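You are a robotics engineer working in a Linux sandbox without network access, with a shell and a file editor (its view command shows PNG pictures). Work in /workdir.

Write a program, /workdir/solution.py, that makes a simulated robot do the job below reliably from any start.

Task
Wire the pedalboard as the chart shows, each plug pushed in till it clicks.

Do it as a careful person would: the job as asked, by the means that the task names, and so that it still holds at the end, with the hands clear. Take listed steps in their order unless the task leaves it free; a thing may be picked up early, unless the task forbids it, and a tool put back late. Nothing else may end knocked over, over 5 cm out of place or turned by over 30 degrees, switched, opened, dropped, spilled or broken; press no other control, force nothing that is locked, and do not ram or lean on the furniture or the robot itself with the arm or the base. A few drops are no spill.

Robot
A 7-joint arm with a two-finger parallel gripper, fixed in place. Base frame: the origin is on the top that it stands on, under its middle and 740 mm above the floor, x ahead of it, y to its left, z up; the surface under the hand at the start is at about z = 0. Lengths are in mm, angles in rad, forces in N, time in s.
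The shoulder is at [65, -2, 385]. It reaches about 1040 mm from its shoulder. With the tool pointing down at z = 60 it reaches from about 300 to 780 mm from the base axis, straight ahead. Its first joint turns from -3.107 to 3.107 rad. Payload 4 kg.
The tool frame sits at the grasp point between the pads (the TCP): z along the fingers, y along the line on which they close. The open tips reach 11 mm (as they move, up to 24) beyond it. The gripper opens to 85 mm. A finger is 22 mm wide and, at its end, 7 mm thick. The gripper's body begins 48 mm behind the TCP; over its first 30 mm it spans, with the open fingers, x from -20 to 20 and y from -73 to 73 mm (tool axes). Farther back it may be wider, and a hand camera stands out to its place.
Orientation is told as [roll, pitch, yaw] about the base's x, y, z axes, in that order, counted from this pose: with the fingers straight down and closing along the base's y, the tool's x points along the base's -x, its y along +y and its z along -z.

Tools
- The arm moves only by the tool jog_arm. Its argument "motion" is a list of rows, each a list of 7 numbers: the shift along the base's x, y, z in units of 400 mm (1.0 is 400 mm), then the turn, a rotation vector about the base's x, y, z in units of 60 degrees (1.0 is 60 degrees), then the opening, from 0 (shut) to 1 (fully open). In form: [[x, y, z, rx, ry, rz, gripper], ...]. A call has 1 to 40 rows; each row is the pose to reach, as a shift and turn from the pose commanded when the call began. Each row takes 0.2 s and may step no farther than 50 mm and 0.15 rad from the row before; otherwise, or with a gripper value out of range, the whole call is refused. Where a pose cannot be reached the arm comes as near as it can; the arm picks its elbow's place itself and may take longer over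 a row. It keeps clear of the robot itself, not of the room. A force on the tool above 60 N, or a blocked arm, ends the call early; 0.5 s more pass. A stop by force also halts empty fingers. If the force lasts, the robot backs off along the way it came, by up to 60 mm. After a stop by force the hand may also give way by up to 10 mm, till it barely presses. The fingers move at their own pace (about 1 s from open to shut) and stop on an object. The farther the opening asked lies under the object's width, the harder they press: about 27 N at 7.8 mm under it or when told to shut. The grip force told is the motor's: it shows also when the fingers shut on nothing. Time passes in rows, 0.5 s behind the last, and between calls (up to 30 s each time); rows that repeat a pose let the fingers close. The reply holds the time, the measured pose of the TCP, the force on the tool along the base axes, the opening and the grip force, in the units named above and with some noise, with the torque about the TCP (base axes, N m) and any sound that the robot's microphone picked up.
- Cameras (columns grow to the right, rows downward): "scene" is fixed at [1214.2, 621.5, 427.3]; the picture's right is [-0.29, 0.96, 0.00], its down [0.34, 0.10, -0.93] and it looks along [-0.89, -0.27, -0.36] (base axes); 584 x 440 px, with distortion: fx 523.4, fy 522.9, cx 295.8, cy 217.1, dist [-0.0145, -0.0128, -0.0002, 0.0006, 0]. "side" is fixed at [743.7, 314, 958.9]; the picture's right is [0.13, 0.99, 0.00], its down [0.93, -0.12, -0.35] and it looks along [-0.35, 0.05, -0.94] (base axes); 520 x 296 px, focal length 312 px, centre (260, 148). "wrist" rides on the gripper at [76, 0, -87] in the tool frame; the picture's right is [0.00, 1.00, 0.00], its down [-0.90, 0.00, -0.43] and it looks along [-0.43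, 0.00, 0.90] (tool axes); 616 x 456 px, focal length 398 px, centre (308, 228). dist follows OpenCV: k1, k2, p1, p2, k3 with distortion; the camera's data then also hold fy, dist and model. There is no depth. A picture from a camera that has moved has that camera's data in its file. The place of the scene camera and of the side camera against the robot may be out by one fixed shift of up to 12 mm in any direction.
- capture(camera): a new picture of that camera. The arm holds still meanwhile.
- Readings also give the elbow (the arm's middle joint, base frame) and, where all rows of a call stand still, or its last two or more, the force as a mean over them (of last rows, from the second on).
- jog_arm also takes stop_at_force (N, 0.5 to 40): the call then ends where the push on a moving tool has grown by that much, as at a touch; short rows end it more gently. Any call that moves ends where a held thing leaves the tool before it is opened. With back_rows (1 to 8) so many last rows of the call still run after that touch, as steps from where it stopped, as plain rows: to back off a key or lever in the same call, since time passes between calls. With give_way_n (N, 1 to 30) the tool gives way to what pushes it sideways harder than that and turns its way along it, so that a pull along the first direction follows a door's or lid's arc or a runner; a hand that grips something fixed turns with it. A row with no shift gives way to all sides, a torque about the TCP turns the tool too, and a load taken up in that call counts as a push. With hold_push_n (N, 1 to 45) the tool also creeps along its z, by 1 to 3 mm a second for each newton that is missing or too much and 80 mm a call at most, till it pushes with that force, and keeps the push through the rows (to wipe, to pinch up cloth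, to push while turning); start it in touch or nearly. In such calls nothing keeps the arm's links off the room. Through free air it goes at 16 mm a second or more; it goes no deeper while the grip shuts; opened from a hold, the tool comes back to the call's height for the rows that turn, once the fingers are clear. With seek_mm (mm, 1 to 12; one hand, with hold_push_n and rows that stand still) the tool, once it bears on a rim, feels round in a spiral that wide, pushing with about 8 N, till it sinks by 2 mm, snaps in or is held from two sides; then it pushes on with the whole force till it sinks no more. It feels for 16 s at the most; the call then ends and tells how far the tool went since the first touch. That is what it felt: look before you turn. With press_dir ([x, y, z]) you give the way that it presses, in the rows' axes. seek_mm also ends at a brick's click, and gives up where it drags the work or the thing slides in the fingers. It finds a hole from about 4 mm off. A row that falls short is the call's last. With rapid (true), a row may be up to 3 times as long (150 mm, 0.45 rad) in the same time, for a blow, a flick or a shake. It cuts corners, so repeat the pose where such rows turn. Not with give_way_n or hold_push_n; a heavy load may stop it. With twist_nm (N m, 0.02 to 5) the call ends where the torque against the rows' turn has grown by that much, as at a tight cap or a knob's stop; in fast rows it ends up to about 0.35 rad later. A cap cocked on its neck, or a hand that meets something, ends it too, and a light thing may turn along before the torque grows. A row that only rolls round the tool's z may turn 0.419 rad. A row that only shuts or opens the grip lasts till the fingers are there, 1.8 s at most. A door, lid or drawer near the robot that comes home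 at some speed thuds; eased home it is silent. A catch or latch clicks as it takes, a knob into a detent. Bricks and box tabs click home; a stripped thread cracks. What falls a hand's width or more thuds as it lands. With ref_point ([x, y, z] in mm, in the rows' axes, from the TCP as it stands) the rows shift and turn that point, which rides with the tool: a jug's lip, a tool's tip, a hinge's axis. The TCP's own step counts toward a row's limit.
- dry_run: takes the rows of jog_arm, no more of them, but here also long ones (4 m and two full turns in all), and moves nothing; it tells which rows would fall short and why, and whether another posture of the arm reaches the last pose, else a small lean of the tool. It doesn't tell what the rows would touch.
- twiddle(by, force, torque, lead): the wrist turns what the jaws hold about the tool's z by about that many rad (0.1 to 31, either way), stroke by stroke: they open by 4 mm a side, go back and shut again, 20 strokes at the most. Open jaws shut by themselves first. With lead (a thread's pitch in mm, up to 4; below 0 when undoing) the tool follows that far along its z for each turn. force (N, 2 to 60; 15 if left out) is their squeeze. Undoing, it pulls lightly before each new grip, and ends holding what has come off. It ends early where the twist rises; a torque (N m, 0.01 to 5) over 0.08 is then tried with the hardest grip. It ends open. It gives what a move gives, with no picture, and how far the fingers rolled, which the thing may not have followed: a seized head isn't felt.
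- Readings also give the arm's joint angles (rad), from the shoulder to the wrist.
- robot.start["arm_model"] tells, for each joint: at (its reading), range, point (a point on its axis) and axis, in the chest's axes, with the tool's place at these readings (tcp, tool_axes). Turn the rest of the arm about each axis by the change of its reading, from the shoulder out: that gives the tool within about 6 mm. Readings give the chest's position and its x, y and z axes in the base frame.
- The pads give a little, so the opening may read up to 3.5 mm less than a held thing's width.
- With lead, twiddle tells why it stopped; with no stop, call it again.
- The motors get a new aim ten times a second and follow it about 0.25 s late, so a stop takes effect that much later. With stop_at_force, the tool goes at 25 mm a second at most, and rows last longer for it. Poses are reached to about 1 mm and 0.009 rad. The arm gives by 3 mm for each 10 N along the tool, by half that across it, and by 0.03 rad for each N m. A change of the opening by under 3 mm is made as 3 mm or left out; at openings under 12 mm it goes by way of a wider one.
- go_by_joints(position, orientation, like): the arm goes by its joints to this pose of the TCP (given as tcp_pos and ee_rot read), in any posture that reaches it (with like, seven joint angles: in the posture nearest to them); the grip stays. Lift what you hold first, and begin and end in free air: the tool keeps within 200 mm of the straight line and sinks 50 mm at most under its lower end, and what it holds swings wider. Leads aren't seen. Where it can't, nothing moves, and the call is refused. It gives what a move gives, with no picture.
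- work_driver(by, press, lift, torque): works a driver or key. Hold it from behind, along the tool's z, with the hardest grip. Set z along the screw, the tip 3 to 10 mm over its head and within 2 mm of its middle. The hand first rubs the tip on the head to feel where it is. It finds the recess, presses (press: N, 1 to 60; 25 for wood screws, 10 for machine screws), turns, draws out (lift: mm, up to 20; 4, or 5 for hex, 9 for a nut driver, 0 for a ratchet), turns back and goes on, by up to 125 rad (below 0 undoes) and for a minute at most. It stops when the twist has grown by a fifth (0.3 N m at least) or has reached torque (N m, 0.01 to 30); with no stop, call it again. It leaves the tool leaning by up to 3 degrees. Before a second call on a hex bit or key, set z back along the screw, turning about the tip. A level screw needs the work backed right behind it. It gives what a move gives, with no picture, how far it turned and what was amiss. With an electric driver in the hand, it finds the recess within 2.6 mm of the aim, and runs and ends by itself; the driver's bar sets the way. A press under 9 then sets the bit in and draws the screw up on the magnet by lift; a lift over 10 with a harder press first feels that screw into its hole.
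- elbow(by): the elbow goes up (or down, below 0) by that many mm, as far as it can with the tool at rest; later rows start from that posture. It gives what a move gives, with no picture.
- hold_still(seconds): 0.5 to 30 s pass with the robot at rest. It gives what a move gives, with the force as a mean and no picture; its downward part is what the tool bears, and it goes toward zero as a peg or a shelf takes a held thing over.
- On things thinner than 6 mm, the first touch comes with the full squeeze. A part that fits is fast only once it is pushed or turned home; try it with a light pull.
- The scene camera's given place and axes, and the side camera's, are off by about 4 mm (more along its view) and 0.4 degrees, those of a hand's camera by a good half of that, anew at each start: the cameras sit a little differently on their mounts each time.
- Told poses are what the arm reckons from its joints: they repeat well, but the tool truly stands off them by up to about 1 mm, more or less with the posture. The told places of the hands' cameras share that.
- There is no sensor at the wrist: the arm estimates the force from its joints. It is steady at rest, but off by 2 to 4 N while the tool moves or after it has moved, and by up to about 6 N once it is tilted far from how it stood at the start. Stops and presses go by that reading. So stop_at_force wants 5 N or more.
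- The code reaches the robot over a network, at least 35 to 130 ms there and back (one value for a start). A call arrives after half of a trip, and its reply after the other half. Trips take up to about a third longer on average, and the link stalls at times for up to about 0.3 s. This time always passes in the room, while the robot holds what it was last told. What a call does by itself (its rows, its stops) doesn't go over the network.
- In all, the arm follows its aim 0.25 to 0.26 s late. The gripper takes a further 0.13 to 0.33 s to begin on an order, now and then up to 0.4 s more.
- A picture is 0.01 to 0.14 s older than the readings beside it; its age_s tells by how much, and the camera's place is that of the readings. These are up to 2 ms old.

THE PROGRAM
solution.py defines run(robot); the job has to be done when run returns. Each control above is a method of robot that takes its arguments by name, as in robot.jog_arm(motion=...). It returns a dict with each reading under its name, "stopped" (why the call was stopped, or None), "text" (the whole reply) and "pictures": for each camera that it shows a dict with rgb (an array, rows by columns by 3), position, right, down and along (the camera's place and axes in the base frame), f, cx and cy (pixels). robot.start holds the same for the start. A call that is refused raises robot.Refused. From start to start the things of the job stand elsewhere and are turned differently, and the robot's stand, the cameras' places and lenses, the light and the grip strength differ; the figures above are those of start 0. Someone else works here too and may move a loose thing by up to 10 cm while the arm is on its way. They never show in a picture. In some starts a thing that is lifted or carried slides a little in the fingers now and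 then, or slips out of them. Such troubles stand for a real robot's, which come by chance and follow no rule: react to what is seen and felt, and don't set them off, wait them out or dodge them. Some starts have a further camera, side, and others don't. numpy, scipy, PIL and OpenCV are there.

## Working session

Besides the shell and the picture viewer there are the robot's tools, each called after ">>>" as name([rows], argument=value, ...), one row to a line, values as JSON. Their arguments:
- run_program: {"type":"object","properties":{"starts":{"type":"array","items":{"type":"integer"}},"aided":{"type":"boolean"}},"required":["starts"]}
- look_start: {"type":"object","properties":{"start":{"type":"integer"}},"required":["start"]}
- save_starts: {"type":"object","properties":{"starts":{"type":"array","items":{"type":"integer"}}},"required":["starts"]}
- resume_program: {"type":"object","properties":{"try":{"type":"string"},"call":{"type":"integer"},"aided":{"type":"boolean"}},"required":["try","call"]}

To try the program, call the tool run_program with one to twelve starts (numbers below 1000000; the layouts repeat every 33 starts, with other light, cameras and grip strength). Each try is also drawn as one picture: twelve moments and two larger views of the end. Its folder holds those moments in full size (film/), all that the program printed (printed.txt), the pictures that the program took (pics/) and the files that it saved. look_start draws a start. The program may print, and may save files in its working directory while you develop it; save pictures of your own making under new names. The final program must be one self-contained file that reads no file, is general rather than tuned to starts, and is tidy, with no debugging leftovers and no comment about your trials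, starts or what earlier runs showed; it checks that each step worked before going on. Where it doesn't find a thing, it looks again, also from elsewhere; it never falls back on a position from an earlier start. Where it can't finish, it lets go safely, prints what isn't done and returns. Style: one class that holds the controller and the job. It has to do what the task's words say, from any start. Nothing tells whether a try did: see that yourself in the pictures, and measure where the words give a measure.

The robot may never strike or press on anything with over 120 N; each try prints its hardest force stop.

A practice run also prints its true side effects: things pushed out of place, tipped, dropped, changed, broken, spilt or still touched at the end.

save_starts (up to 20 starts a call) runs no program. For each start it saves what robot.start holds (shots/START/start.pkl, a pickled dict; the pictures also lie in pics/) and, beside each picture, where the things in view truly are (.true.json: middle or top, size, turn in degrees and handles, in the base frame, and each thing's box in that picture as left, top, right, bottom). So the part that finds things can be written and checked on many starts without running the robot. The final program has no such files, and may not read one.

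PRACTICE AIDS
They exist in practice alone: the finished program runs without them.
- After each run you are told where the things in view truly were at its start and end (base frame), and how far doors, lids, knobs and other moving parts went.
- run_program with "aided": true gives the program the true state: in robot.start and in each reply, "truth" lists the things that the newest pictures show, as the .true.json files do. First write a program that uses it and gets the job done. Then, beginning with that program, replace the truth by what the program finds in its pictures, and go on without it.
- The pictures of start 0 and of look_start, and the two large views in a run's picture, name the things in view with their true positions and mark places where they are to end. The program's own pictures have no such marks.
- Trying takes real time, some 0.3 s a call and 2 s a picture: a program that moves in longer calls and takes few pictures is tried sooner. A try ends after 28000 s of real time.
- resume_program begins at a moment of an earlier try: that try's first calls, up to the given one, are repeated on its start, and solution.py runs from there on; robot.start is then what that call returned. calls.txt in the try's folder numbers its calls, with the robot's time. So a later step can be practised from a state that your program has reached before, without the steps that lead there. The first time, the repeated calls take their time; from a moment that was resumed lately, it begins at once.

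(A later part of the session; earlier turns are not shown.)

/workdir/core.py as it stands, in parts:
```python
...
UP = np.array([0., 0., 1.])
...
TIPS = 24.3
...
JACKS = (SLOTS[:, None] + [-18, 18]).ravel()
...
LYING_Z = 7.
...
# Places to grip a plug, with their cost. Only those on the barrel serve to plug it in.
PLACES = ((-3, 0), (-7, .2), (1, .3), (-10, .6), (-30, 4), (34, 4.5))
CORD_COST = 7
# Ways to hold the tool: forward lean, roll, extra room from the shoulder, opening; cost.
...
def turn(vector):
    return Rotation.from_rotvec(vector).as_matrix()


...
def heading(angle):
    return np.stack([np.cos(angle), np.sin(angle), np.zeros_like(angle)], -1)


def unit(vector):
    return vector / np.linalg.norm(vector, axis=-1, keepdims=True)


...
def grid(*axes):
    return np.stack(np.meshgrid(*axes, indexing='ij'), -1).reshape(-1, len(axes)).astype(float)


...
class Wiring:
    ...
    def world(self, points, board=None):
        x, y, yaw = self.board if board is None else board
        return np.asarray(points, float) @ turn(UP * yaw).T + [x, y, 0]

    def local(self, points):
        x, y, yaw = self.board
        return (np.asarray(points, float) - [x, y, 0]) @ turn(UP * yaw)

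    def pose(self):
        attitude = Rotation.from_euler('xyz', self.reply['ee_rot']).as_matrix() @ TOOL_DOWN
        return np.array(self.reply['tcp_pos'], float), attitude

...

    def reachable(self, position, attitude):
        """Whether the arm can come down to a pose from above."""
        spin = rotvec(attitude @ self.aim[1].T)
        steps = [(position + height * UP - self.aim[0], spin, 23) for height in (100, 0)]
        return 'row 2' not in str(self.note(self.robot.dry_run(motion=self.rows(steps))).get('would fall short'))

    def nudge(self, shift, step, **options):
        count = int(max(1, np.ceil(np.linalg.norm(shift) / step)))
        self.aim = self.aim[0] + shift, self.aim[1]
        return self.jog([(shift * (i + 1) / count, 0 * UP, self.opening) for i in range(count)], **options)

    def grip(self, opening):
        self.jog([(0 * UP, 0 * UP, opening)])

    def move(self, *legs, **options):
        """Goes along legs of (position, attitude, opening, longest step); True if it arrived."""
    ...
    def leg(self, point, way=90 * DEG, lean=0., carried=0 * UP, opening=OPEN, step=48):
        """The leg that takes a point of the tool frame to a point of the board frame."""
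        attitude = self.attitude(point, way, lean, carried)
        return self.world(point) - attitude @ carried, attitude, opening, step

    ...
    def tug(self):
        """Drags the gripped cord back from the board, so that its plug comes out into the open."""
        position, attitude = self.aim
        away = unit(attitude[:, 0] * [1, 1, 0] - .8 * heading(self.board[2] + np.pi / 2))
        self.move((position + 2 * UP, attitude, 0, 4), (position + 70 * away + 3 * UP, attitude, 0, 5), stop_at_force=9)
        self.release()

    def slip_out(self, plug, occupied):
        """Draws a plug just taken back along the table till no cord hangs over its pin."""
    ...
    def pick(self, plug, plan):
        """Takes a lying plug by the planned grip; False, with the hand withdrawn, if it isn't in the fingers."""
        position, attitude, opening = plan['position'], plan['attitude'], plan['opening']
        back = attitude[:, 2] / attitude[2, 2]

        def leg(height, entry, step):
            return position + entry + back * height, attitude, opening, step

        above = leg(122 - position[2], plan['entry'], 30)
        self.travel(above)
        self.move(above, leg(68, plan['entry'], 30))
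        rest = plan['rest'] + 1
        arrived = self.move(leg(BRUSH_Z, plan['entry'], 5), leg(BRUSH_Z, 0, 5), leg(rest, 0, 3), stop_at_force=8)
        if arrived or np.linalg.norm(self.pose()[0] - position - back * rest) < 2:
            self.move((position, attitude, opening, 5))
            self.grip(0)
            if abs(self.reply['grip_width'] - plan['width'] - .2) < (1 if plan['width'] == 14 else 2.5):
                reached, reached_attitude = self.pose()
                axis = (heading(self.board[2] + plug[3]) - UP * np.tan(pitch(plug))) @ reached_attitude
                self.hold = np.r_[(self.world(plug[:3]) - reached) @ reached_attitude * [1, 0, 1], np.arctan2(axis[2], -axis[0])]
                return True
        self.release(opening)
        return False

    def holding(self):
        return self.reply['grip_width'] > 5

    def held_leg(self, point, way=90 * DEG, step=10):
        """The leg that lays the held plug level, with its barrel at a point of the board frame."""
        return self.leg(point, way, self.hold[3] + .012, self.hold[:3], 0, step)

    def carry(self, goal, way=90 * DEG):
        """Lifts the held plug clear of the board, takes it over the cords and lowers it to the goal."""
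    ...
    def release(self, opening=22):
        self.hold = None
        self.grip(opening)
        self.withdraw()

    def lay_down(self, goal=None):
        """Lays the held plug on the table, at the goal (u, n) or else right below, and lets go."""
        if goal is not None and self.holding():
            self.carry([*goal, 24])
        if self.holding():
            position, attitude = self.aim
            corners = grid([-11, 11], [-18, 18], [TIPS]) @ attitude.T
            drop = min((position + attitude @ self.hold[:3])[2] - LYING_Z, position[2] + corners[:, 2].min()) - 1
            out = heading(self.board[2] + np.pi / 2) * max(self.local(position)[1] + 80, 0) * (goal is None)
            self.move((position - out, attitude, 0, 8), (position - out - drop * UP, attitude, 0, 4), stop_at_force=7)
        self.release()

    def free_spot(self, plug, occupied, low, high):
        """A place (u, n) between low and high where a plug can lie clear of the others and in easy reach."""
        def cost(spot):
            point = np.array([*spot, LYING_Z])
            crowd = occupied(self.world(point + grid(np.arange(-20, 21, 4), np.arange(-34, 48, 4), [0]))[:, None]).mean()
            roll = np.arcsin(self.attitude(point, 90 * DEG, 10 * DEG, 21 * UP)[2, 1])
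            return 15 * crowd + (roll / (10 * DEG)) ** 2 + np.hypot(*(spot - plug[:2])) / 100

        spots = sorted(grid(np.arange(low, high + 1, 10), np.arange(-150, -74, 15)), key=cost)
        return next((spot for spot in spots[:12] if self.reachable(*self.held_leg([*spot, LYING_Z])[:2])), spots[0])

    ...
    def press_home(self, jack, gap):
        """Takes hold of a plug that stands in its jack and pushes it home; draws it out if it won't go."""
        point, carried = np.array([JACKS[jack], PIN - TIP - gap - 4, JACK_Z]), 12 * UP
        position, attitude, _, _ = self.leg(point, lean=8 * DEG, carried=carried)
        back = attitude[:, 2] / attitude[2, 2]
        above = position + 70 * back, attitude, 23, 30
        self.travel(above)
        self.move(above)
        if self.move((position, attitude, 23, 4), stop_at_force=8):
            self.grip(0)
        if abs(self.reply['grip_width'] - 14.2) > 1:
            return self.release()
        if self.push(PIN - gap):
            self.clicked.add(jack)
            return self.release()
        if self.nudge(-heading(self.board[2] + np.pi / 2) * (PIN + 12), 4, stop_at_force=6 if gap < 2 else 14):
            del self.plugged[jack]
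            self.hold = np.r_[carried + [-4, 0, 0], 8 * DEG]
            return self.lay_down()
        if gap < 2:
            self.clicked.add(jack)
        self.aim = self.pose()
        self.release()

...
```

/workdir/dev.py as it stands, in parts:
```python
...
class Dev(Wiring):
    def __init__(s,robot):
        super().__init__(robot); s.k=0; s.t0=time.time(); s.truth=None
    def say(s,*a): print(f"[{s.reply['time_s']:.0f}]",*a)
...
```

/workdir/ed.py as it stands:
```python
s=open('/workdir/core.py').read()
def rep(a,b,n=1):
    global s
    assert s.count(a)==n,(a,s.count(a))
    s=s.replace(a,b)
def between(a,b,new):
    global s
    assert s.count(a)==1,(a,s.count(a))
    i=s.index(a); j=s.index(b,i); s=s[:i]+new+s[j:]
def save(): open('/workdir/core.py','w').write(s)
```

View /workdir/v/a.png

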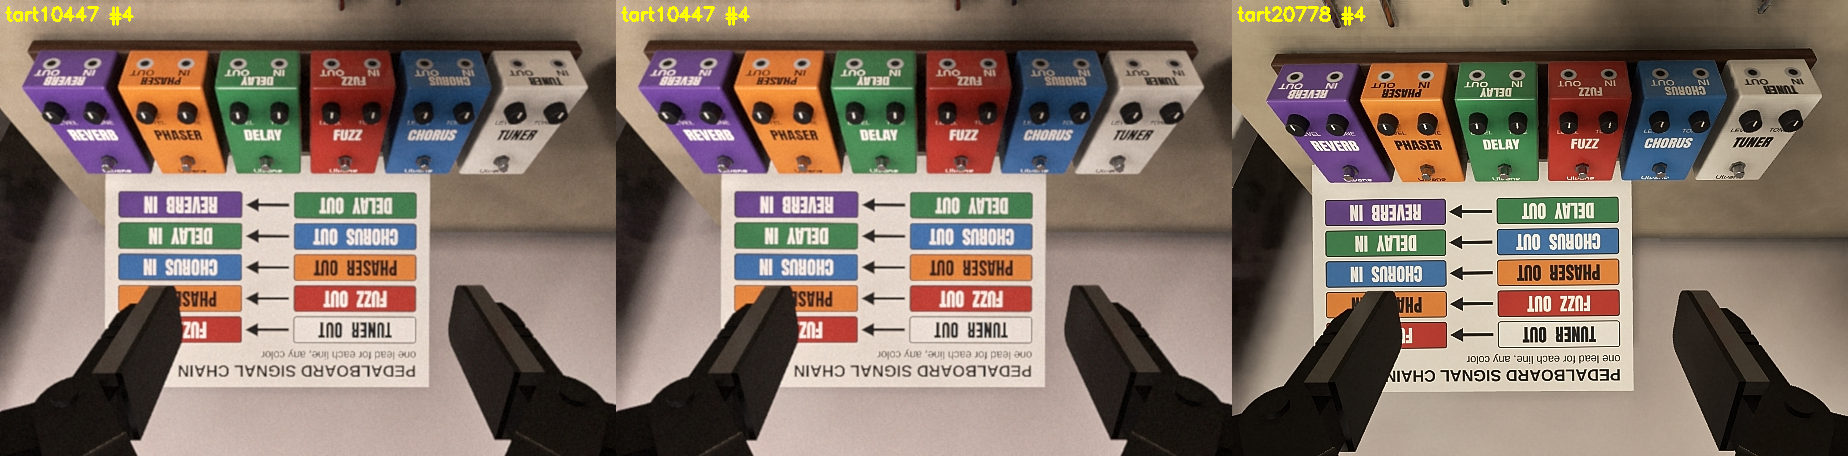

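```bash
cd /workdir && python - <<'E'
from ed import *
rep("(-30, 4), (34, 4.5))","(-30, 5.5), (34, 5))")
rep("CORD_COST = 7","CORD_COST = 9")
rep('''    def reachable(self, position, attitude):
        """Whether the arm can come down to a pose from above."""''','''    def reachable(self, position, attitude, above=100):
        """Whether the arm can come down to a pose from so far above."""''')
rep("for height in (100, 0)]","for height in (above, 0)]")
rep("self.reachable(*self.held_leg([*spot, LYING_Z])[:2])","self.reachable(*self.held_leg([*spot, LYING_Z])[:2], 22)")
rep("""        self.move(above, leg(68, plan['entry'], 30))
""","""        self.move(above)
""")
between("        if self.holding():\n            position, attitude = self.aim\n            corners","        self.release()\n\n    def free_spot",'''        for outward in (0, 50):
            if not self.holding():
                break
            position, attitude = self.aim
            corners = grid([-11, 11], [-18, 18], [TIPS]) @ attitude.T
            drop = min((position + attitude @ self.hold[:3])[2] - LYING_Z, position[2] + corners[:, 2].min()) - 1
            clear = position + outward * unit(position * [1, 1, 0])
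            clear -= heading(self.board[2] + np.pi / 2) * max(self.local(clear)[1] + 80, 0) * (goal is None)
            self.move((clear, attitude, 0, 8), (clear - drop * UP, attitude, 0, 4), stop_at_force=7)
            if self.pose()[0][2] < position[2] - drop + 10:
                break
''')
save()
E
cat > fault.py <<'E'


# ======== fault injection (dev only) ========
class Faulty(Dev):
    def __init__(s,robot):
        super().__init__(robot); s.rng=np.random.default_rng(int(robot.start['pictures']['scene']['rgb'].sum())+SALT)
        s.todo={int(j):str(s.rng.choice(KINDS)) for j in s.rng.choice(np.arange(1,11),NF,replace=False)}; s.now=None; s.say('FAULTS',s.todo)
    def spot_board(s):
        if s.rng.random()<BLIND:
            s.say('FAULT blind'); st=s.robot.start['pictures']; keep=dict(st)
            for c in ('scene','side'): st.pop(c,None)
        return super().spot_board()
    def fire(s,*kinds):
        if s.now in kinds: s.say('FAULT',s.now); k,s.now=s.now,None; return k
    def shift(s):
        W={c:[(s.world(p[:3]),p[3]+s.board[2]) for p in P] for c,P in s.lying.items()}
        d=np.r_[s.rng.uniform(20,100)*heading(np.array(s.rng.uniform(0,6.28)))[:2],s.rng.uniform(-.12,.12)]; s.say('  belief off by',(d@turn(UP*s.board[2])*[1,1,57]).round()); s.board=s.board+d
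        s.lying={c:[np.r_[s.local(p),h-s.board[2]] for p,h in P] for c,P in W.items()}
    def plug_in(s,c,side,j,left):
        s.now=s.todo.pop(j,None)
        if s.fire('shift_early'): s.shift()
        super().plug_in(c,side,j,left)
    def insert(s,c,j):
        if s.fire('shift_late'): s.shift()
        if s.fire('slide'): s.hold=s.hold+[s.rng.choice([-7,7]),0,s.rng.uniform(-1.5,1.5),s.rng.uniform(-.2,.2)]
        k=s.fire('drop_mid','drop_front')
        if k:
            p=s.local(s.aim[0]); g=np.array([JACKS[j],-64,44.]); f=1 if k=='drop_front' else s.rng.uniform(.4,.9)
            s.carry([*(p+(g-p)*f)[:2],44 if f==1 else 66]); s.grip(25); s.grip(0); return s.lay_down()
        super().insert(c,j)
    def push(s,d):
        if s.fire('short'):
            s.nudge(heading(s.board[2]+np.pi/2)*(s.rng.uniform(16,26)-d),4,give_way_n=3); s.aim=s.pose(); return False
        r=super().push(d)
        return r and not s.fire('deaf')
Dev=Faulty
E
cat > bf.sh <<'E'
#!/bin/bash
# bf.sh "KINDS" NF BLIND SALT
cat core.py dev.py fault.py > solution.py
echo "KINDS='$1'.split(); NF=$2; BLIND=$3; SALT=$4" >> solution.py
python -c "import ast;ast.parse(open('solution.py').read())"
E
chmod +x bf.sh; sed -i 's/super().__init__(robot); s.k=0/Wiring.__init__(s,robot); s.k=0/' dev.py; ./bf.sh "shift_early shift_late slide drop_mid drop_mid drop_front short deaf" 4 .3 1; sed -n '/def pick/,/def holding/p;/def lay_down/,/def free_spot/p' core.py
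```

```text
    def pick(self, plug, plan):
        """Takes a lying plug by the planned grip; False, with the hand withdrawn, if it isn't in the fingers."""
        position, attitude, opening = plan['position'], plan['attitude'], plan['opening']
        back = attitude[:, 2] / attitude[2, 2]

        def leg(height, entry, step):
            return position + entry + back * height, attitude, opening, step

        above = leg(122 - position[2], plan['entry'], 30)
        self.travel(above)
        self.move(above)
        rest = plan['rest'] + 1
        arrived = self.move(leg(BRUSH_Z, plan['entry'], 5), leg(BRUSH_Z, 0, 5), leg(rest, 0, 3), stop_at_force=8)
        if arrived or np.linalg.norm(self.pose()[0] - position - back * rest) < 2:
            self.move((position, attitude, opening, 5))
            self.grip(0)
            if abs(self.reply['grip_width'] - plan['width'] - .2) < (1 if plan['width'] == 14 else 2.5):
                reached, reached_attitude = self.pose()
                axis = (heading(self.board[2] + plug[3]) - UP * np.tan(pitch(plug))) @ reached_attitude
                self.hold = np.r_[(self.world(plug[:3]) - reached) @ reached_attitude * [1, 0, 1], np.arctan2(axis[2], -axis[0])]
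                return True
        self.release(opening)
        return False

    def holding(self):
    def lay_down(self, goal=None):
        """Lays the held plug on the table, at the goal (u, n) or else right below, and lets go."""
        if goal is not None and self.holding():
            self.carry([*goal, 24])
        for outward in (0, 50):
            if not self.holding():
                break
            position, attitude = self.aim
            corners = grid([-11, 11], [-18, 18], [TIPS]) @ attitude.T
            drop = min((position + attitude @ self.hold[:3])[2] - LYING_Z, position[2] + corners[:, 2].min()) - 1
            clear = position + outward * unit(position * [1, 1, 0])
            clear -= heading(self.board[2] + np.pi / 2) * max(self.local(clear)[1] + 80, 0) * (goal is None)
            self.move((clear, attitude, 0, 8), (clear - drop * UP, attitude, 0, 4), stop_at_force=7)
            if self.pose()[0][2] < position[2] - drop + 10:
                break
        self.release()

    def free_spot(self, plug, occupied, low, high):
```

>>> run_program(starts=[200,201,202,203,204,205,207,209,210,220,223,228], aided=true)

```text
start 200: the program ran to its end; ended at 540 s after 305 calls; force stops 0; side effects: none; picture: runs/021_start200/film.png
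truly, at the start (base frame, mm): red patch lead middle [421.0, 130.0, 3.0]; red patch plug middle [292.0, 186.0, 7.0], turned 57.0 degrees; red patch plug middle [319.0, 226.0, 7.0], turned 57.0 degrees; yellow patch lead middle [501.0, 216.0, 3.0]; yellow patch plug middle [377.0, 265.0, 7.0], turned 59.0 degrees; yellow patch plug middle [400.0, 307.0, 7.0], turned 57.0 degrees; blue patch lead middle [549.0, 276.0, 3.0]; blue patch plug middle [432.0, 348.0, 7.0], turned 47.0 degrees; blue patch plug middle [466.0, 383.0, 7.0], turned 46.0 degrees; white patch lead middle [669.0, 373.0, 3.0]; white patch plug middle [540.0, 411.0, 7.0], turned 59.0 degrees; white patch plug middle [557.0, 456.0, 7.0], turned 63.0 degrees; green patch lead middle [702.0, 405.0, 5.0]; green patch plug middle [619.0, 514.0, 7.0], turned 31.0 degrees; green patch plug middle [650.0, 531.0, 7.0], turned 31.0 degrees; pedalboard middle [371.0, 486.0, 43.0], turned 47.0 degrees
truly, at the end (base frame, mm): red patch lead middle [507.0, 358.0, 32.0]; red patch plug middle [328.0, 333.0, 44.0], turned 47.0 degrees; red patch plug middle [523.0, 536.0, 44.0], turned 46.0 degrees; yellow patch lead middle [429.0, 254.0, 22.0]; yellow patch plug middle [296.0, 300.0, 44.0], turned 47.0 degrees; yellow patch plug middle [385.0, 392.0, 44.0], turned 46.0 degrees; blue patch lead middle [490.0, 315.0, 22.0]; blue patch plug middle [353.0, 359.0, 44.0], turned 47.0 degrees; blue patch plug middle [441.0, 452.0, 44.0], turned 46.0 degrees; white patch lead middle [550.0, 376.0, 23.0]; white patch plug middle [410.0, 418.0, 44.0], turned 47.0 degrees; white patch plug middle [498.0, 511.0, 44.0], turned 46.0 degrees; green patch lead middle [605.0, 432.0, 23.0]; green patch plug middle [466.0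, 478.0, 44.0], turned 47.0 degrees; green patch plug middle [555.0, 570.0, 44.0], turned 46.0 degrees; pedalboard middle [365.0, 492.0, 43.0], turned 46.0 degrees
10 clicked

start 201: the program ran to its end; ended at 640 s after 361 calls; force stops 0; side effects: none; picture: runs/021_start201/film.png
truly, at the start (base frame, mm): red patch lead middle [278.0, 189.0, 3.0]; red patch plug middle [181.0, 290.0, 7.0], turned 34.0 degrees; red patch plug middle [221.0, 317.0, 7.0], turned 34.0 degrees; yellow patch lead middle [372.0, 319.0, 5.0]; yellow patch plug middle [247.0, 372.0, 7.0], turned 57.0 degrees; yellow patch plug middle [276.0, 410.0, 7.0], turned 55.0 degrees; blue patch lead middle [422.0, 353.0, 4.0]; blue patch plug middle [320.0, 440.0, 7.0], turned 41.0 degrees; blue patch plug middle [355.0, 474.0, 7.0], turned 37.0 degrees; white patch lead middle [504.0, 426.0, 3.0]; white patch plug middle [399.0, 514.0, 7.0], turned 40.0 degrees; white patch plug middle [435.0, 544.0, 7.0], turned 40.0 degrees; green patch lead middle [599.0, 511.0, 3.0]; green patch plug middle [487.0, 592.0, 7.0], turned 44.0 degrees; green patch plug middle [522.0, 625.0, 7.0], turned 44.0 degrees; pedalboard middle [221.0, 550.0, 43.0], turned 45.0 degrees
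truly, at the end (base frame, mm): red patch lead middle [358.0, 412.0, 32.0]; red patch plug middle [178.0, 393.0, 44.0], turned 44.0 degrees; red patch plug middle [379.0, 590.0, 44.0], turned 44.0 degrees; yellow patch lead middle [281.0, 314.0, 25.0]; yellow patch plug middle [145.0, 361.0, 44.0], turned 45.0 degrees; yellow patch plug middle [236.0, 450.0, 44.0], turned 44.0 degrees; blue patch lead middle [340.0, 370.0, 22.0]; blue patch plug middle [204.0, 418.0, 44.0], turned 45.0 degrees; blue patch plug middle [296.0, 507.0, 44.0], turned 44.0 degrees; white patch lead middle [399.0, 427.0, 23.0]; white patch plug middle [262.0, 475.0, 44.0], turned 45.0 degrees; white patch plug middle [353.0, 565.0, 44.0], turned 44.0 degrees; green patch lead middle [458.0, 483.0, 22.0]; green patch plug middle [322.0, 532.0, 44.0], turned 45.0 degrees; green patch plug middle [412.0, 623.0, 44.0], turned 44.0 degrees; pedalboard middle [220.0, 551.0, 43.0], turned 44.0 degrees
10 clicked

start 202: the program ran to its end; ended at 830 s after 636 calls; force stops 0; side effects: none; picture: runs/021_start202/film.png
truly, at the start (base frame, mm): red patch lead middle [320.0, -24.0, 3.0]; red patch plug middle [313.0, 116.0, 7.0], turned -7.0 degrees; red patch plug middle [361.0, 110.0, 7.0], turned -7.0 degrees; yellow patch lead middle [417.0, -20.0, 3.0]; yellow patch plug middle [397.0, 113.0, 7.0], turned -2.0 degrees; yellow patch plug middle [445.0, 111.0, 7.0], turned -2.0 degrees; blue patch lead middle [568.0, -11.0, 4.0]; blue patch plug middle [524.0, 119.0, 7.0], turned 9.0 degrees; blue patch plug middle [570.0, 124.0, 7.0], turned 10.0 degrees; white patch lead middle [613.0, -3.0, 4.0]; white patch plug middle [634.0, 129.0, 7.0], turned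 -17.0 degrees; white patch plug middle [672.0, 123.0, 7.0], turned -18.0 degrees; green patch lead middle [749.0, 0.0, 3.0]; green patch plug middle [728.0, 136.0, 7.0], turned -1.0 degrees; green patch plug middle [776.0, 135.0, 7.0], turned -1.0 degrees
truly, at the end (base frame, mm): red patch lead middle [447.0, 8.0, 8.0]; red patch plug middle [323.0, 120.0, 7.0], turned 39.0 degrees; red patch plug middle [543.0, 135.0, 45.0], turned -23.0 degrees; yellow patch lead middle [435.0, 76.0, 22.0]; yellow patch plug middle [375.0, 206.0, 44.0], turned -2.0 degrees; yellow patch plug middle [503.0, 203.0, 44.0], turned -2.0 degrees; blue patch lead middle [516.0, 72.0, 24.0]; blue patch plug middle [457.0, 204.0, 44.0], turned -2.0 degrees; blue patch plug middle [584.0, 198.0, 44.0], turned -2.0 degrees; white patch lead middle [596.0, 69.0, 21.0]; white patch plug middle [539.0, 201.0, 44.0], turned -2.0 degrees; white patch plug middle [666.0, 196.0, 44.0], turned -2.0 degrees; green patch lead middle [680.0, 64.0, 23.0]; green patch plug middle [621.0, 198.0, 44.0], turned -2.0 degrees; green patch plug middle [749.0, 194.0, 44.0], turned -1.0 degrees; pedalboard middle [564.0, 284.0, 43.0], turned -2.0 degrees
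8 clicked

start 203: the program ran to its end; ended at 602 s after 336 calls; force stops 0; side effects: none; picture: runs/021_start203/film.png
truly, at the start (base frame, mm): red patch lead middle [237.0, 179.0, 3.0]; red patch plug middle [176.0, 305.0, 7.0], turned 16.0 degrees; red patch plug middle [222.0, 318.0, 7.0], turned 16.0 degrees; yellow patch lead middle [399.0, 280.0, 3.0]; yellow patch plug middle [288.0, 357.0, 7.0], turned 45.0 degrees; yellow patch plug middle [322.0, 391.0, 7.0], turned 45.0 degrees; blue patch lead middle [471.0, 387.0, 3.0]; blue patch plug middle [346.0, 439.0, 7.0], turned 58.0 degrees; blue patch plug middle [370.0, 479.0, 7.0], turned 53.0 degrees; white patch lead middle [538.0, 414.0, 7.0]; white patch plug middle [456.0, 523.0, 7.0], turned -141.0 degrees; white patch plug middle [504.0, 539.0, 9.0], turned -171.0 degrees; green patch lead middle [612.0, 536.0, 3.0]; green patch plug middle [510.0, 629.0, 7.0], turned 38.0 degrees; green patch plug middle [548.0, 658.0, 7.0], turned 38.0 degrees; pedalboard middle [247.0, 573.0, 43.0], turned 46.0 degrees
truly, at the end (base frame, mm): red patch lead middle [388.0, 439.0, 31.0]; red patch plug middle [208.0, 415.0, 44.0], turned 47.0 degrees; red patch plug middle [404.0, 617.0, 44.0], turned 45.0 degrees; yellow patch lead middle [313.0, 338.0, 22.0]; yellow patch plug middle [176.0, 381.0, 44.0], turned 46.0 degrees; yellow patch plug middle [265.0, 473.0, 44.0], turned 46.0 degrees; blue patch lead middle [370.0, 395.0, 22.0]; blue patch plug middle [233.0, 440.0, 44.0], turned 46.0 degrees; blue patch plug middle [322.0, 532.0, 44.0], turned 46.0 degrees; white patch lead middle [417.0, 456.0, 38.0]; white patch plug middle [290.0, 499.0, 44.0], turned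 -134.0 degrees; white patch plug middle [379.0, 591.0, 44.0], turned -140.0 degrees; green patch lead middle [484.0, 511.0, 23.0]; green patch plug middle [347.0, 558.0, 44.0], turned 46.0 degrees; green patch plug middle [436.0, 650.0, 44.0], turned 46.0 degrees; pedalboard middle [246.0, 574.0, 43.0], turned 46.0 degrees
10 clicked

start 204: the program ran to its end; ended at 582 s after 320 calls; force stops 0; side effects: none; picture: runs/021_start204/film.png
truly, at the start (base frame, mm): red patch lead middle [426.0, 170.0, 6.0]; red patch plug middle [307.0, 226.0, 9.0], turned -108.0 degrees; red patch plug middle [325.0, 265.0, 7.0], turned -138.0 degrees; yellow patch lead middle [511.0, 240.0, 3.0]; yellow patch plug middle [405.0, 317.0, 7.0], turned 43.0 degrees; yellow patch plug middle [430.0, 352.0, 7.0], turned 41.0 degrees; blue patch lead middle [569.0, 383.0, 3.0]; blue patch plug middle [446.0, 442.0, 7.0], turned 54.0 degrees; blue patch plug middle [474.0, 481.0, 7.0], turned 54.0 degrees; white patch lead middle [644.0, 417.0, 3.0]; white patch plug middle [539.0, 504.0, 7.0], turned 40.0 degrees; white patch plug middle [575.0, 535.0, 7.0], turned 40.0 degrees; green patch lead middle [738.0, 457.0, 3.0]; green patch plug middle [631.0, 545.0, 7.0], turned 40.0 degrees; green patch plug middle [668.0, 576.0, 7.0], turned 40.0 degrees; belt transmitter middle [341.0, -225.0, 76.0], turned 135.0 degrees
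truly, at the end (base frame, mm): red patch lead middle [450.0, 408.0, 42.0]; red patch plug middle [288.0, 371.0, 44.0], turned -135.0 degrees; red patch plug middle [485.0, 573.0, 44.0], turned -135.0 degrees; yellow patch lead middle [394.0, 295.0, 22.0]; yellow patch plug middle [257.0, 337.0, 44.0], turned 46.0 degrees; yellow patch plug middle [346.0, 430.0, 44.0], turned 46.0 degrees; blue patch lead middle [451.0, 352.0, 23.0]; blue patch plug middle [314.0, 397.0, 44.0], turned 46.0 degrees; blue patch plug middle [403.0, 488.0, 44.0], turned 46.0 degrees; white patch lead middle [508.0, 409.0, 23.0]; white patch plug middle [371.0, 456.0, 44.0], turned 46.0 degrees; white patch plug middle [460.0, 547.0, 44.0], turned 46.0 degrees; green patch lead middle [567.0, 468.0, 23.0]; green patch plug middle [429.0, 514.0, 44.0], turned 46.0 degrees; green patch plug middle [517.0, 606.0, 44.0], turned 46.0 degrees; pedalboard middle [327.0, 530.0, 43.0], turned 46.0 degrees
10 clicked

start 205: the program ran to its end; ended at 572 s after 312 calls; force stops 0; side effects: none; picture: runs/021_start205/film.png
truly, at the start (base frame, mm): red patch lead middle [399.0, 228.0, 4.0]; red patch plug middle [256.0, 246.0, 7.0], turned 73.0 degrees; red patch plug middle [277.0, 289.0, 7.0], turned 73.0 degrees; yellow patch lead middle [430.0, 281.0, 4.0]; yellow patch plug middle [308.0, 339.0, 7.0], turned 54.0 degrees; yellow patch plug middle [337.0, 379.0, 7.0], turned 53.0 degrees; blue patch lead middle [481.0, 342.0, 3.0]; blue patch plug middle [384.0, 438.0, 7.0], turned 35.0 degrees; blue patch plug middle [423.0, 466.0, 7.0], turned 35.0 degrees; white patch lead middle [566.0, 422.0, 4.0]; white patch plug middle [465.0, 515.0, 7.0],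 turned 38.0 degrees; white patch plug middle [505.0, 544.0, 7.0], turned 34.0 degrees; green patch lead middle [600.0, 483.0, 5.0]; green patch plug middle [539.0, 604.0, 7.0], turned 20.0 degrees; green patch plug middle [568.0, 618.0, 7.0], turned 19.0 degrees; belt transmitter middle [270.0, -225.0, 76.0], turned 135.0 degrees
truly, at the end (base frame, mm): red patch lead middle [436.0, 425.0, 32.0]; red patch plug middle [256.0, 408.0, 44.0], turned 44.0 degrees; red patch plug middle [459.0, 603.0, 44.0], turned 43.0 degrees; yellow patch lead middle [359.0, 330.0, 21.0]; yellow patch plug middle [223.0, 377.0, 44.0], turned 44.0 degrees; yellow patch plug middle [315.0, 465.0, 44.0], turned 44.0 degrees; blue patch lead middle [419.0, 385.0, 22.0]; blue patch plug middle [282.0, 433.0, 44.0], turned 44.0 degrees; blue patch plug middle [374.0, 522.0, 44.0], turned 44.0 degrees; white patch lead middle [473.0, 439.0, 23.0]; white patch plug middle [341.0, 490.0, 44.0], turned 44.0 degrees; white patch plug middle [434.0, 578.0, 44.0], turned 44.0 degrees; green patch lead middle [527.0, 488.0, 26.0]; green patch plug middle [400.0, 547.0, 44.0], turned 44.0 degrees; green patch plug middle [493.0, 635.0, 44.0], turned 43.0 degrees; pedalboard middle [300.0, 566.0, 43.0], turned 44.0 degrees
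10 clicked

start 207: the program ran to its end; ended at 697 s after 429 calls; force stops 0; side effects: none; picture: runs/021_start207/film.png
truly, at the start (base frame, mm): red patch lead middle [503.0, 195.0, 3.0]; red patch plug middle [368.0, 226.0, 7.0], turned 69.0 degrees; red patch plug middle [384.0, 271.0, 7.0], turned 63.0 degrees; yellow patch lead middle [542.0, 261.0, 3.0]; yellow patch plug middle [425.0, 323.0, 7.0], turned 47.0 degrees; yellow patch plug middle [452.0, 362.0, 7.0], turned 52.0 degrees; blue patch lead middle [606.0, 294.0, 3.0]; blue patch plug middle [495.0, 373.0, 7.0], turned 45.0 degrees; blue patch plug middle [529.0, 406.0, 7.0], turned 45.0 degrees; white patch lead middle [678.0, 331.0, 3.0]; white patch plug middle [582.0, 429.0, 7.0], turned 34.0 degrees; white patch plug middle [622.0, 456.0, 7.0], turned 34.0 degrees; green patch lead middle [767.0, 405.0, 3.0]; green patch plug middle [653.0, 483.0, 7.0], turned 46.0 degrees; green patch plug middle [687.0, 517.0, 7.0], turned 46.0 degrees
truly, at the end (base frame, mm): red patch lead middle [516.0, 362.0, 32.0]; red patch plug middle [337.0, 340.0, 44.0], turned 46.0 degrees; red patch plug middle [534.0, 541.0, 44.0], turned 45.0 degrees; yellow patch lead middle [441.0, 263.0, 23.0]; yellow patch plug middle [305.0, 307.0, 44.0], turned 46.0 degrees; yellow patch plug middle [395.0, 398.0, 44.0], turned 45.0 degrees; blue patch lead middle [499.0, 320.0, 23.0]; blue patch plug middle [362.0, 365.0, 44.0], turned 46.0 degrees; blue patch plug middle [452.0, 456.0, 44.0], turned 45.0 degrees; white patch lead middle [557.0, 377.0, 23.0]; white patch plug middle [420.0, 424.0, 44.0], turned 46.0 degrees; white patch plug middle [509.0, 515.0, 44.0], turned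 45.0 degrees; green patch lead middle [615.0, 435.0, 23.0]; green patch plug middle [478.0, 482.0, 44.0], turned 46.0 degrees; green patch plug middle [567.0, 574.0, 44.0], turned 45.0 degrees; pedalboard middle [377.0, 499.0, 43.0], turned 46.0 degrees
9 clicked

start 209: the program ran to its end; ended at 575 s after 311 calls; force stops 0; side effects: none; picture: runs/021_start209/film.png
truly, at the start (base frame, mm): red patch lead middle [322.0, 80.0, 3.0]; red patch plug middle [245.0, 197.0, 7.0], turned 24.0 degrees; red patch plug middle [289.0, 216.0, 7.0], turned 24.0 degrees; yellow patch lead middle [490.0, 162.0, 3.0]; yellow patch plug middle [380.0, 241.0, 7.0], turned 44.0 degrees; yellow patch plug middle [415.0, 274.0, 7.0], turned 44.0 degrees; blue patch lead middle [528.0, 280.0, 3.0]; blue patch plug middle [412.0, 352.0, 7.0], turned 48.0 degrees; blue patch plug middle [444.0, 388.0, 7.0], turned 48.0 degrees; white patch lead middle [620.0, 336.0, 3.0]; white patch plug middle [497.0, 396.0, 7.0], turned 54.0 degrees; white patch plug middle [525.0, 435.0, 7.0], turned 54.0 degrees; green patch lead middle [697.0, 453.0, 3.0]; green patch plug middle [571.0, 510.0, 7.0], turned 55.0 degrees; green patch plug middle [599.0, 550.0, 7.0], turned 55.0 degrees; pedalboard middle [284.0, 422.0, 43.0], turned 45.0 degrees
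truly, at the end (base frame, mm): red patch lead middle [421.0, 284.0, 33.0]; red patch plug middle [241.0, 264.0, 44.0], turned 45.0 degrees; red patch plug middle [441.0, 462.0, 44.0], turned 44.0 degrees; yellow patch lead middle [343.0, 187.0, 22.0]; yellow patch plug middle [207.0, 233.0, 44.0], turned 45.0 degrees; yellow patch plug middle [298.0, 322.0, 44.0], turned 44.0 degrees; blue patch lead middle [403.0, 242.0, 23.0]; blue patch plug middle [266.0, 290.0, 44.0], turned 45.0 degrees; blue patch plug middle [358.0, 379.0, 44.0], turned 44.0 degrees; white patch lead middle [461.0, 297.0, 23.0]; white patch plug middle [325.0, 347.0, 44.0], turned 45.0 degrees; white patch plug middle [417.0, 436.0, 44.0], turned 44.0 degrees; green patch lead middle [520.0, 354.0, 23.0]; green patch plug middle [383.0, 405.0, 44.0], turned 45.0 degrees; green patch plug middle [475.0, 493.0, 44.0], turned 44.0 degrees; pedalboard middle [283.0, 423.0, 43.0], turned 44.0 degrees
10 clicked

start 210: the program ran to its end; ended at 542 s after 301 calls; force stops 0; side effects: none; picture: runs/021_start210/film.png
truly, at the start (base frame, mm): red patch lead middle [233.0, -24.0, 3.0]; red patch plug middle [276.0, 109.0, 7.0], turned -28.0 degrees; red patch plug middle [319.0, 86.0, 7.0], turned -28.0 degrees; yellow patch lead middle [429.0, 13.0, 3.0]; yellow patch plug middle [392.0, 143.0, 7.0], turned 5.0 degrees; yellow patch plug middle [440.0, 147.0, 7.0], turned 5.0 degrees; blue patch lead middle [524.0, 22.0, 3.0]; blue patch plug middle [491.0, 154.0, 7.0], turned 4.0 degrees; blue patch plug middle [538.0, 158.0, 7.0], turned 4.0 degrees; white patch lead middle [613.0, -8.0, 3.0]; white patch plug middle [595.0, 128.0, 7.0], turned -3.0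 degrees; white patch plug middle [643.0, 126.0, 7.0], turned -3.0 degrees; green patch lead middle [704.0, -40.0, 3.0]; green patch plug middle [697.0, 98.0, 7.0], turned -7.0 degrees; green patch plug middle [744.0, 92.0, 7.0], turned -7.0 degrees; pedalboard middle [471.0, 289.0, 43.0], turned 0.0 degrees
truly, at the end (base frame, mm): red patch lead middle [473.0, 94.0, 32.0]; red patch plug middle [331.0, 205.0, 44.0], turned 1.0 degrees; red patch plug middle [612.0, 206.0, 44.0], turned 0.0 degrees; yellow patch lead middle [350.0, 77.0, 22.0]; yellow patch plug middle [285.0, 205.0, 44.0], turned 0.0 degrees; yellow patch plug middle [412.0, 206.0, 44.0], turned 0.0 degrees; blue patch lead middle [430.0, 76.0, 23.0]; blue patch plug middle [367.0, 205.0, 44.0], turned 0.0 degrees; blue patch plug middle [494.0, 205.0, 44.0], turned 0.0 degrees; white patch lead middle [512.0, 76.0, 23.0]; white patch plug middle [449.0, 206.0, 44.0], turned 0.0 degrees; white patch plug middle [576.0, 206.0, 44.0], turned 0.0 degrees; green patch lead middle [594.0, 74.0, 23.0]; green patch plug middle [531.0, 206.0, 44.0], turned 0.0 degrees; green patch plug middle [658.0, 206.0, 44.0], turned 0.0 degrees; pedalboard middle [471.0, 289.0, 43.0], turned 0.0 degrees
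10 clicked

start 220: the program ran to its end; ended at 502 s after 283 calls; force stops 0; side effects: none; picture: runs/021_start220/film.png
truly, at the start (base frame, mm): red patch lead middle [397.0, -200.0, 3.0]; red patch plug middle [336.0, -75.0, 7.0], turned 16.0 degrees; red patch plug middle [381.0, -61.0, 7.0], turned 14.0 degrees; yellow patch lead middle [439.0, -206.0, 6.0]; yellow patch plug middle [465.0, -73.0, 7.0], turned -18.0 degrees; yellow patch plug middle [499.0, -88.0, 7.0], turned -18.0 degrees; blue patch lead middle [539.0, -169.0, 3.0]; blue patch plug middle [576.0, -38.0, 7.0], turned -26.0 degrees; blue patch plug middle [619.0, -59.0, 7.0], turned -26.0 degrees; white patch lead middle [708.0, -226.0, 3.0]; white patch plug middle [672.0, -94.0, 7.0], turned 5.0 degrees; white patch plug middle [720.0, -89.0, 7.0], turned 5.0 degrees; green patch lead middle [803.0, -227.0, 3.0]; green patch plug middle [781.0, -91.0, 7.0], turned -1.0 degrees; green patch plug middle [829.0, -91.0, 7.0], turned -1.0 degrees; belt transmitter  switch middle [52.0, -450.0, 99.0], turned to -0.0 degrees (shut 0.0, open 48.0)
truly, at the end (base frame, mm): red patch lead middle [621.0, -102.0, 32.0]; red patch plug middle [478.0, 8.0, 44.0], turned 1.0 degrees; red patch plug middle [759.0, 12.0, 44.0], turned 0.0 degrees; yellow patch lead middle [488.0, -117.0, 21.0]; yellow patch plug middle [431.0, 7.0, 44.0], turned 1.0 degrees; yellow patch plug middle [559.0, 9.0, 44.0], turned 1.0 degrees; blue patch lead middle [580.0, -121.0, 22.0]; blue patch plug middle [514.0, 7.0, 44.0], turned 1.0 degrees; blue patch plug middle [641.0, 10.0, 44.0], turned 1.0 degrees; white patch lead middle [659.0, -120.0, 23.0]; white patch plug middle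 [595.0, 10.0, 44.0], turned 1.0 degrees; white patch plug middle [723.0, 11.0, 44.0], turned 1.0 degrees; green patch lead middle [742.0, -120.0, 23.0]; green patch plug middle [677.0, 10.0, 44.0], turned 1.0 degrees; green patch plug middle [805.0, 12.0, 44.0], turned 1.0 degrees; pedalboard middle [617.0, 93.0, 43.0], turned 1.0 degrees
truly, parts that move: belt transmitter  switch turns from 0 (shut) to 48 (open) degrees: -0 at the start, -0 to -0 on the way, -0 at the end
10 clicked

start 223: the program ran to its end; ended at 627 s after 346 calls; force stops 0; side effects: none; picture: runs/021_start223/film.png
truly, at the start (base frame, mm): red patch lead middle [292.0, 164.0, 3.0]; red patch plug middle [198.0, 268.0, 7.0], turned 32.0 degrees; red patch plug middle [239.0, 293.0, 7.0], turned 32.0 degrees; yellow patch lead middle [339.0, 272.0, 3.0]; yellow patch plug middle [246.0, 369.0, 7.0], turned 34.0 degrees; yellow patch plug middle [286.0, 396.0, 7.0], turned 34.0 degrees; blue patch lead middle [440.0, 389.0, 3.0]; blue patch plug middle [316.0, 446.0, 7.0], turned 55.0 degrees; blue patch plug middle [343.0, 486.0, 7.0], turned 55.0 degrees; white patch lead middle [521.0, 435.0, 5.0]; white patch plug middle [406.0, 509.0, 7.0], turned 48.0 degrees; white patch plug middle [435.0, 541.0, 7.0], turned 47.0 degrees; green patch lead middle [562.0, 471.0, 3.0]; green patch plug middle [476.0, 578.0, 7.0], turned 29.0 degrees; green patch plug middle [518.0, 602.0, 7.0], turned 29.0 degrees; pedalboard middle [189.0, 519.0, 43.0], turned 45.0 degrees
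truly, at the end (base frame, mm): red patch lead middle [327.0, 382.0, 31.0]; red patch plug middle [149.0, 360.0, 44.0], turned 45.0 degrees; red patch plug middle [347.0, 561.0, 44.0], turned 45.0 degrees; yellow patch lead middle [247.0, 280.0, 24.0]; yellow patch plug middle [116.0, 329.0, 44.0], turned 45.0 degrees; yellow patch plug middle [206.0, 419.0, 44.0], turned 45.0 degrees; blue patch lead middle [308.0, 337.0, 30.0]; blue patch plug middle [174.0, 386.0, 44.0], turned 45.0 degrees; blue patch plug middle [264.0, 477.0, 44.0], turned 45.0 degrees; white patch lead middle [369.0, 398.0, 23.0]; white patch plug middle [232.0, 445.0, 44.0], turned 45.0 degrees; white patch plug middle [322.0, 535.0, 44.0], turned 45.0 degrees; green patch lead middle [427.0, 453.0, 23.0]; green patch plug middle [289.0, 503.0, 44.0], turned 45.0 degrees; green patch plug middle [381.0, 592.0, 44.0], turned 45.0 degrees; pedalboard middle [189.0, 520.0, 43.0], turned 45.0 degrees
10 clicked

start 228: the program ran to its end; ended at 626 s after 333 calls; force stops 0; side effects: none; picture: runs/021_start228/film.png
truly, at the start (base frame, mm): red patch lead middle [437.0, -147.0, 3.0]; red patch plug middle [417.0, -9.0, 7.0], turned -2.0 degrees; red patch plug middle [465.0, -10.0, 7.0], turned -2.0 degrees; yellow patch lead middle [564.0, -178.0, 3.0]; yellow patch plug middle [539.0, -46.0, 7.0], turned 0.0 degrees; yellow patch plug middle [587.0, -45.0, 7.0], turned 0.0 degrees; blue patch lead middle [642.0, -159.0, 3.0]; blue patch plug middle [618.0, -25.0, 7.0], turned 0.0 degrees; blue patch plug middle [666.0, -25.0, 7.0], turned 0.0 degrees; white patch lead middle [734.0, -181.0, 3.0]; white patch plug middle [700.0, -49.0, 7.0], turned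 4.0 degrees; white patch plug middle [748.0, -45.0, 7.0], turned 4.0 degrees; green patch lead middle [858.0, -209.0, 3.0]; green patch plug middle [830.0, -74.0, 7.0], turned 2.0 degrees; green patch plug middle [878.0, -73.0, 7.0], turned 2.0 degrees; belt transmitter middle [82.0, -400.0, 76.0], turned 90.0 degrees
truly, at the end (base frame, mm): red patch lead middle [655.0, -51.0, 34.0]; red patch plug middle [510.0, 58.0, 44.0], turned 1.0 degrees; red patch plug middle [792.0, 65.0, 44.0], turned 1.0 degrees; yellow patch lead middle [532.0, -70.0, 22.0]; yellow patch plug middle [465.0, 57.0, 44.0], turned 2.0 degrees; yellow patch plug middle [592.0, 59.0, 44.0], turned 1.0 degrees; blue patch lead middle [615.0, -69.0, 21.0]; blue patch plug middle [547.0, 58.0, 44.0], turned 2.0 degrees; blue patch plug middle [674.0, 61.0, 44.0], turned 1.0 degrees; white patch lead middle [720.0, -56.0, 25.0]; white patch plug middle [629.0, 61.0, 44.0], turned 2.0 degrees; white patch plug middle [757.0, 64.0, 44.0], turned 2.0 degrees; green patch lead middle [764.0, -66.0, 23.0]; green patch plug middle [710.0, 62.0, 44.0], turned 1.0 degrees; green patch plug middle [838.0, 66.0, 44.0], turned 1.0 degrees; pedalboard middle [649.0, 144.0, 43.0], turned 1.0 degrees
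10 clicked
```

```bash
cd /workdir && ls && wc -l core.py && cat an.sh lg.sh b.sh bf.sh && ls -d */ | head -50
```

```text
an.sh
b.sh
base.py
bf.sh
cam.py
chk.py
core.py
core_v1.py
core_v2.py
dev.py
ed.py
fault.py
geo.py
lg.sh
mont.py
off.py
pics
plog.py
pp.py
proto.py
pv.py
runs
sh.py
shots
solution.py
start0
t1.py
t10.py
t11.py
t12.py
t13.py
t14.py
t2.py
t3.py
t4.py
t5.py
t6.py
t7.py
t8.py
t9.py
t_coarse.py
tab.py
v
vis.py
1109 core.py
#!/bin/bash
# anomalies only
for d in runs/$1; do r=${d#runs/}; echo "== $r"; ./lg.sh $r 400 | python3 -c "
import sys,re
step='';out=[]
for l in sys.stdin:
    l=l.strip()
    m=re.search(r'STEP (\w+) \S+ (\d+)',l)
    if m: step=m.group(1)[0]+m.group(2); continue
    if 'SEARCH' in l and not step: continue
    if 'CHART' in l and sorted(re.findall(r'\((\d), (\d)\)',l))==[('0','2'),('1','3'),('2','4'),('3','5'),('4','1')]: continue
    m=re.search(r'LOCATE.*err \[(.*)\] (\S+)',l)
    if m and max(abs(float(x)) for x in m.group(1).split())<3.5 and abs(float(m.group(2)))<5: continue
    m=re.search(r'PLAN.*cost (\S+).*firm',l)
    if m and float(m.group(1))<3: continue
    m=re.search(r'HELD (\S+) \[(.*?)\] moved \[(.*?)\]',l)
    if m and float(m.group(1))>.5 and abs(float(m.group(3).split()[3]))<4 and float(m.group(2).split()[2])<24: continue
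    m=re.search(r'peak (\d+) click',l)
    if m and int(m.group(1))<21: continue
    if 'All plugs' in l or 'SLIP OUT' in l: continue
    l=re.sub(r' +',' ',l); l=re.sub(r'STOP stopped in row (\d+): the force on the tool changed.*',r'STOP r\1',l); l=re.sub(r'err \[[^]]*\] \S+ F','F',l); l=l.replace('[1, 2, 3, 4, 5, 6, 7, 8, 9, 10]','all')
    out.append(step+' '+l[:150]); 
print('\n'.join(out[:${2:-40}]))
"; done
#!/bin/bash
# condensed log
grep -E '^\[|^   BOARD|STOP |^Not|^Stop|^All|Trace|Error|File' runs/$1/log.txt | grep -vE "HEARD.*snap" | sed -E 's/ J \[[^]]*\]//' | cut -c1-${2:-170}
#!/bin/bash
cat core.py dev.py > solution.py
[ -n "$1" ] && echo "RESUME=('$1',$2)" >> solution.py
python -c "import ast;ast.parse(open('solution.py').read())"
#!/bin/bash
# bf.sh "KINDS" NF BLIND SALT
cat core.py dev.py fault.py > solution.py
echo "KINDS='$1'.split(); NF=$2; BLIND=$3; SALT=$4" >> solution.py
python -c "import ast;ast.parse(open('solution.py').read())"
pics/
runs/
shots/
start0/
v/
```

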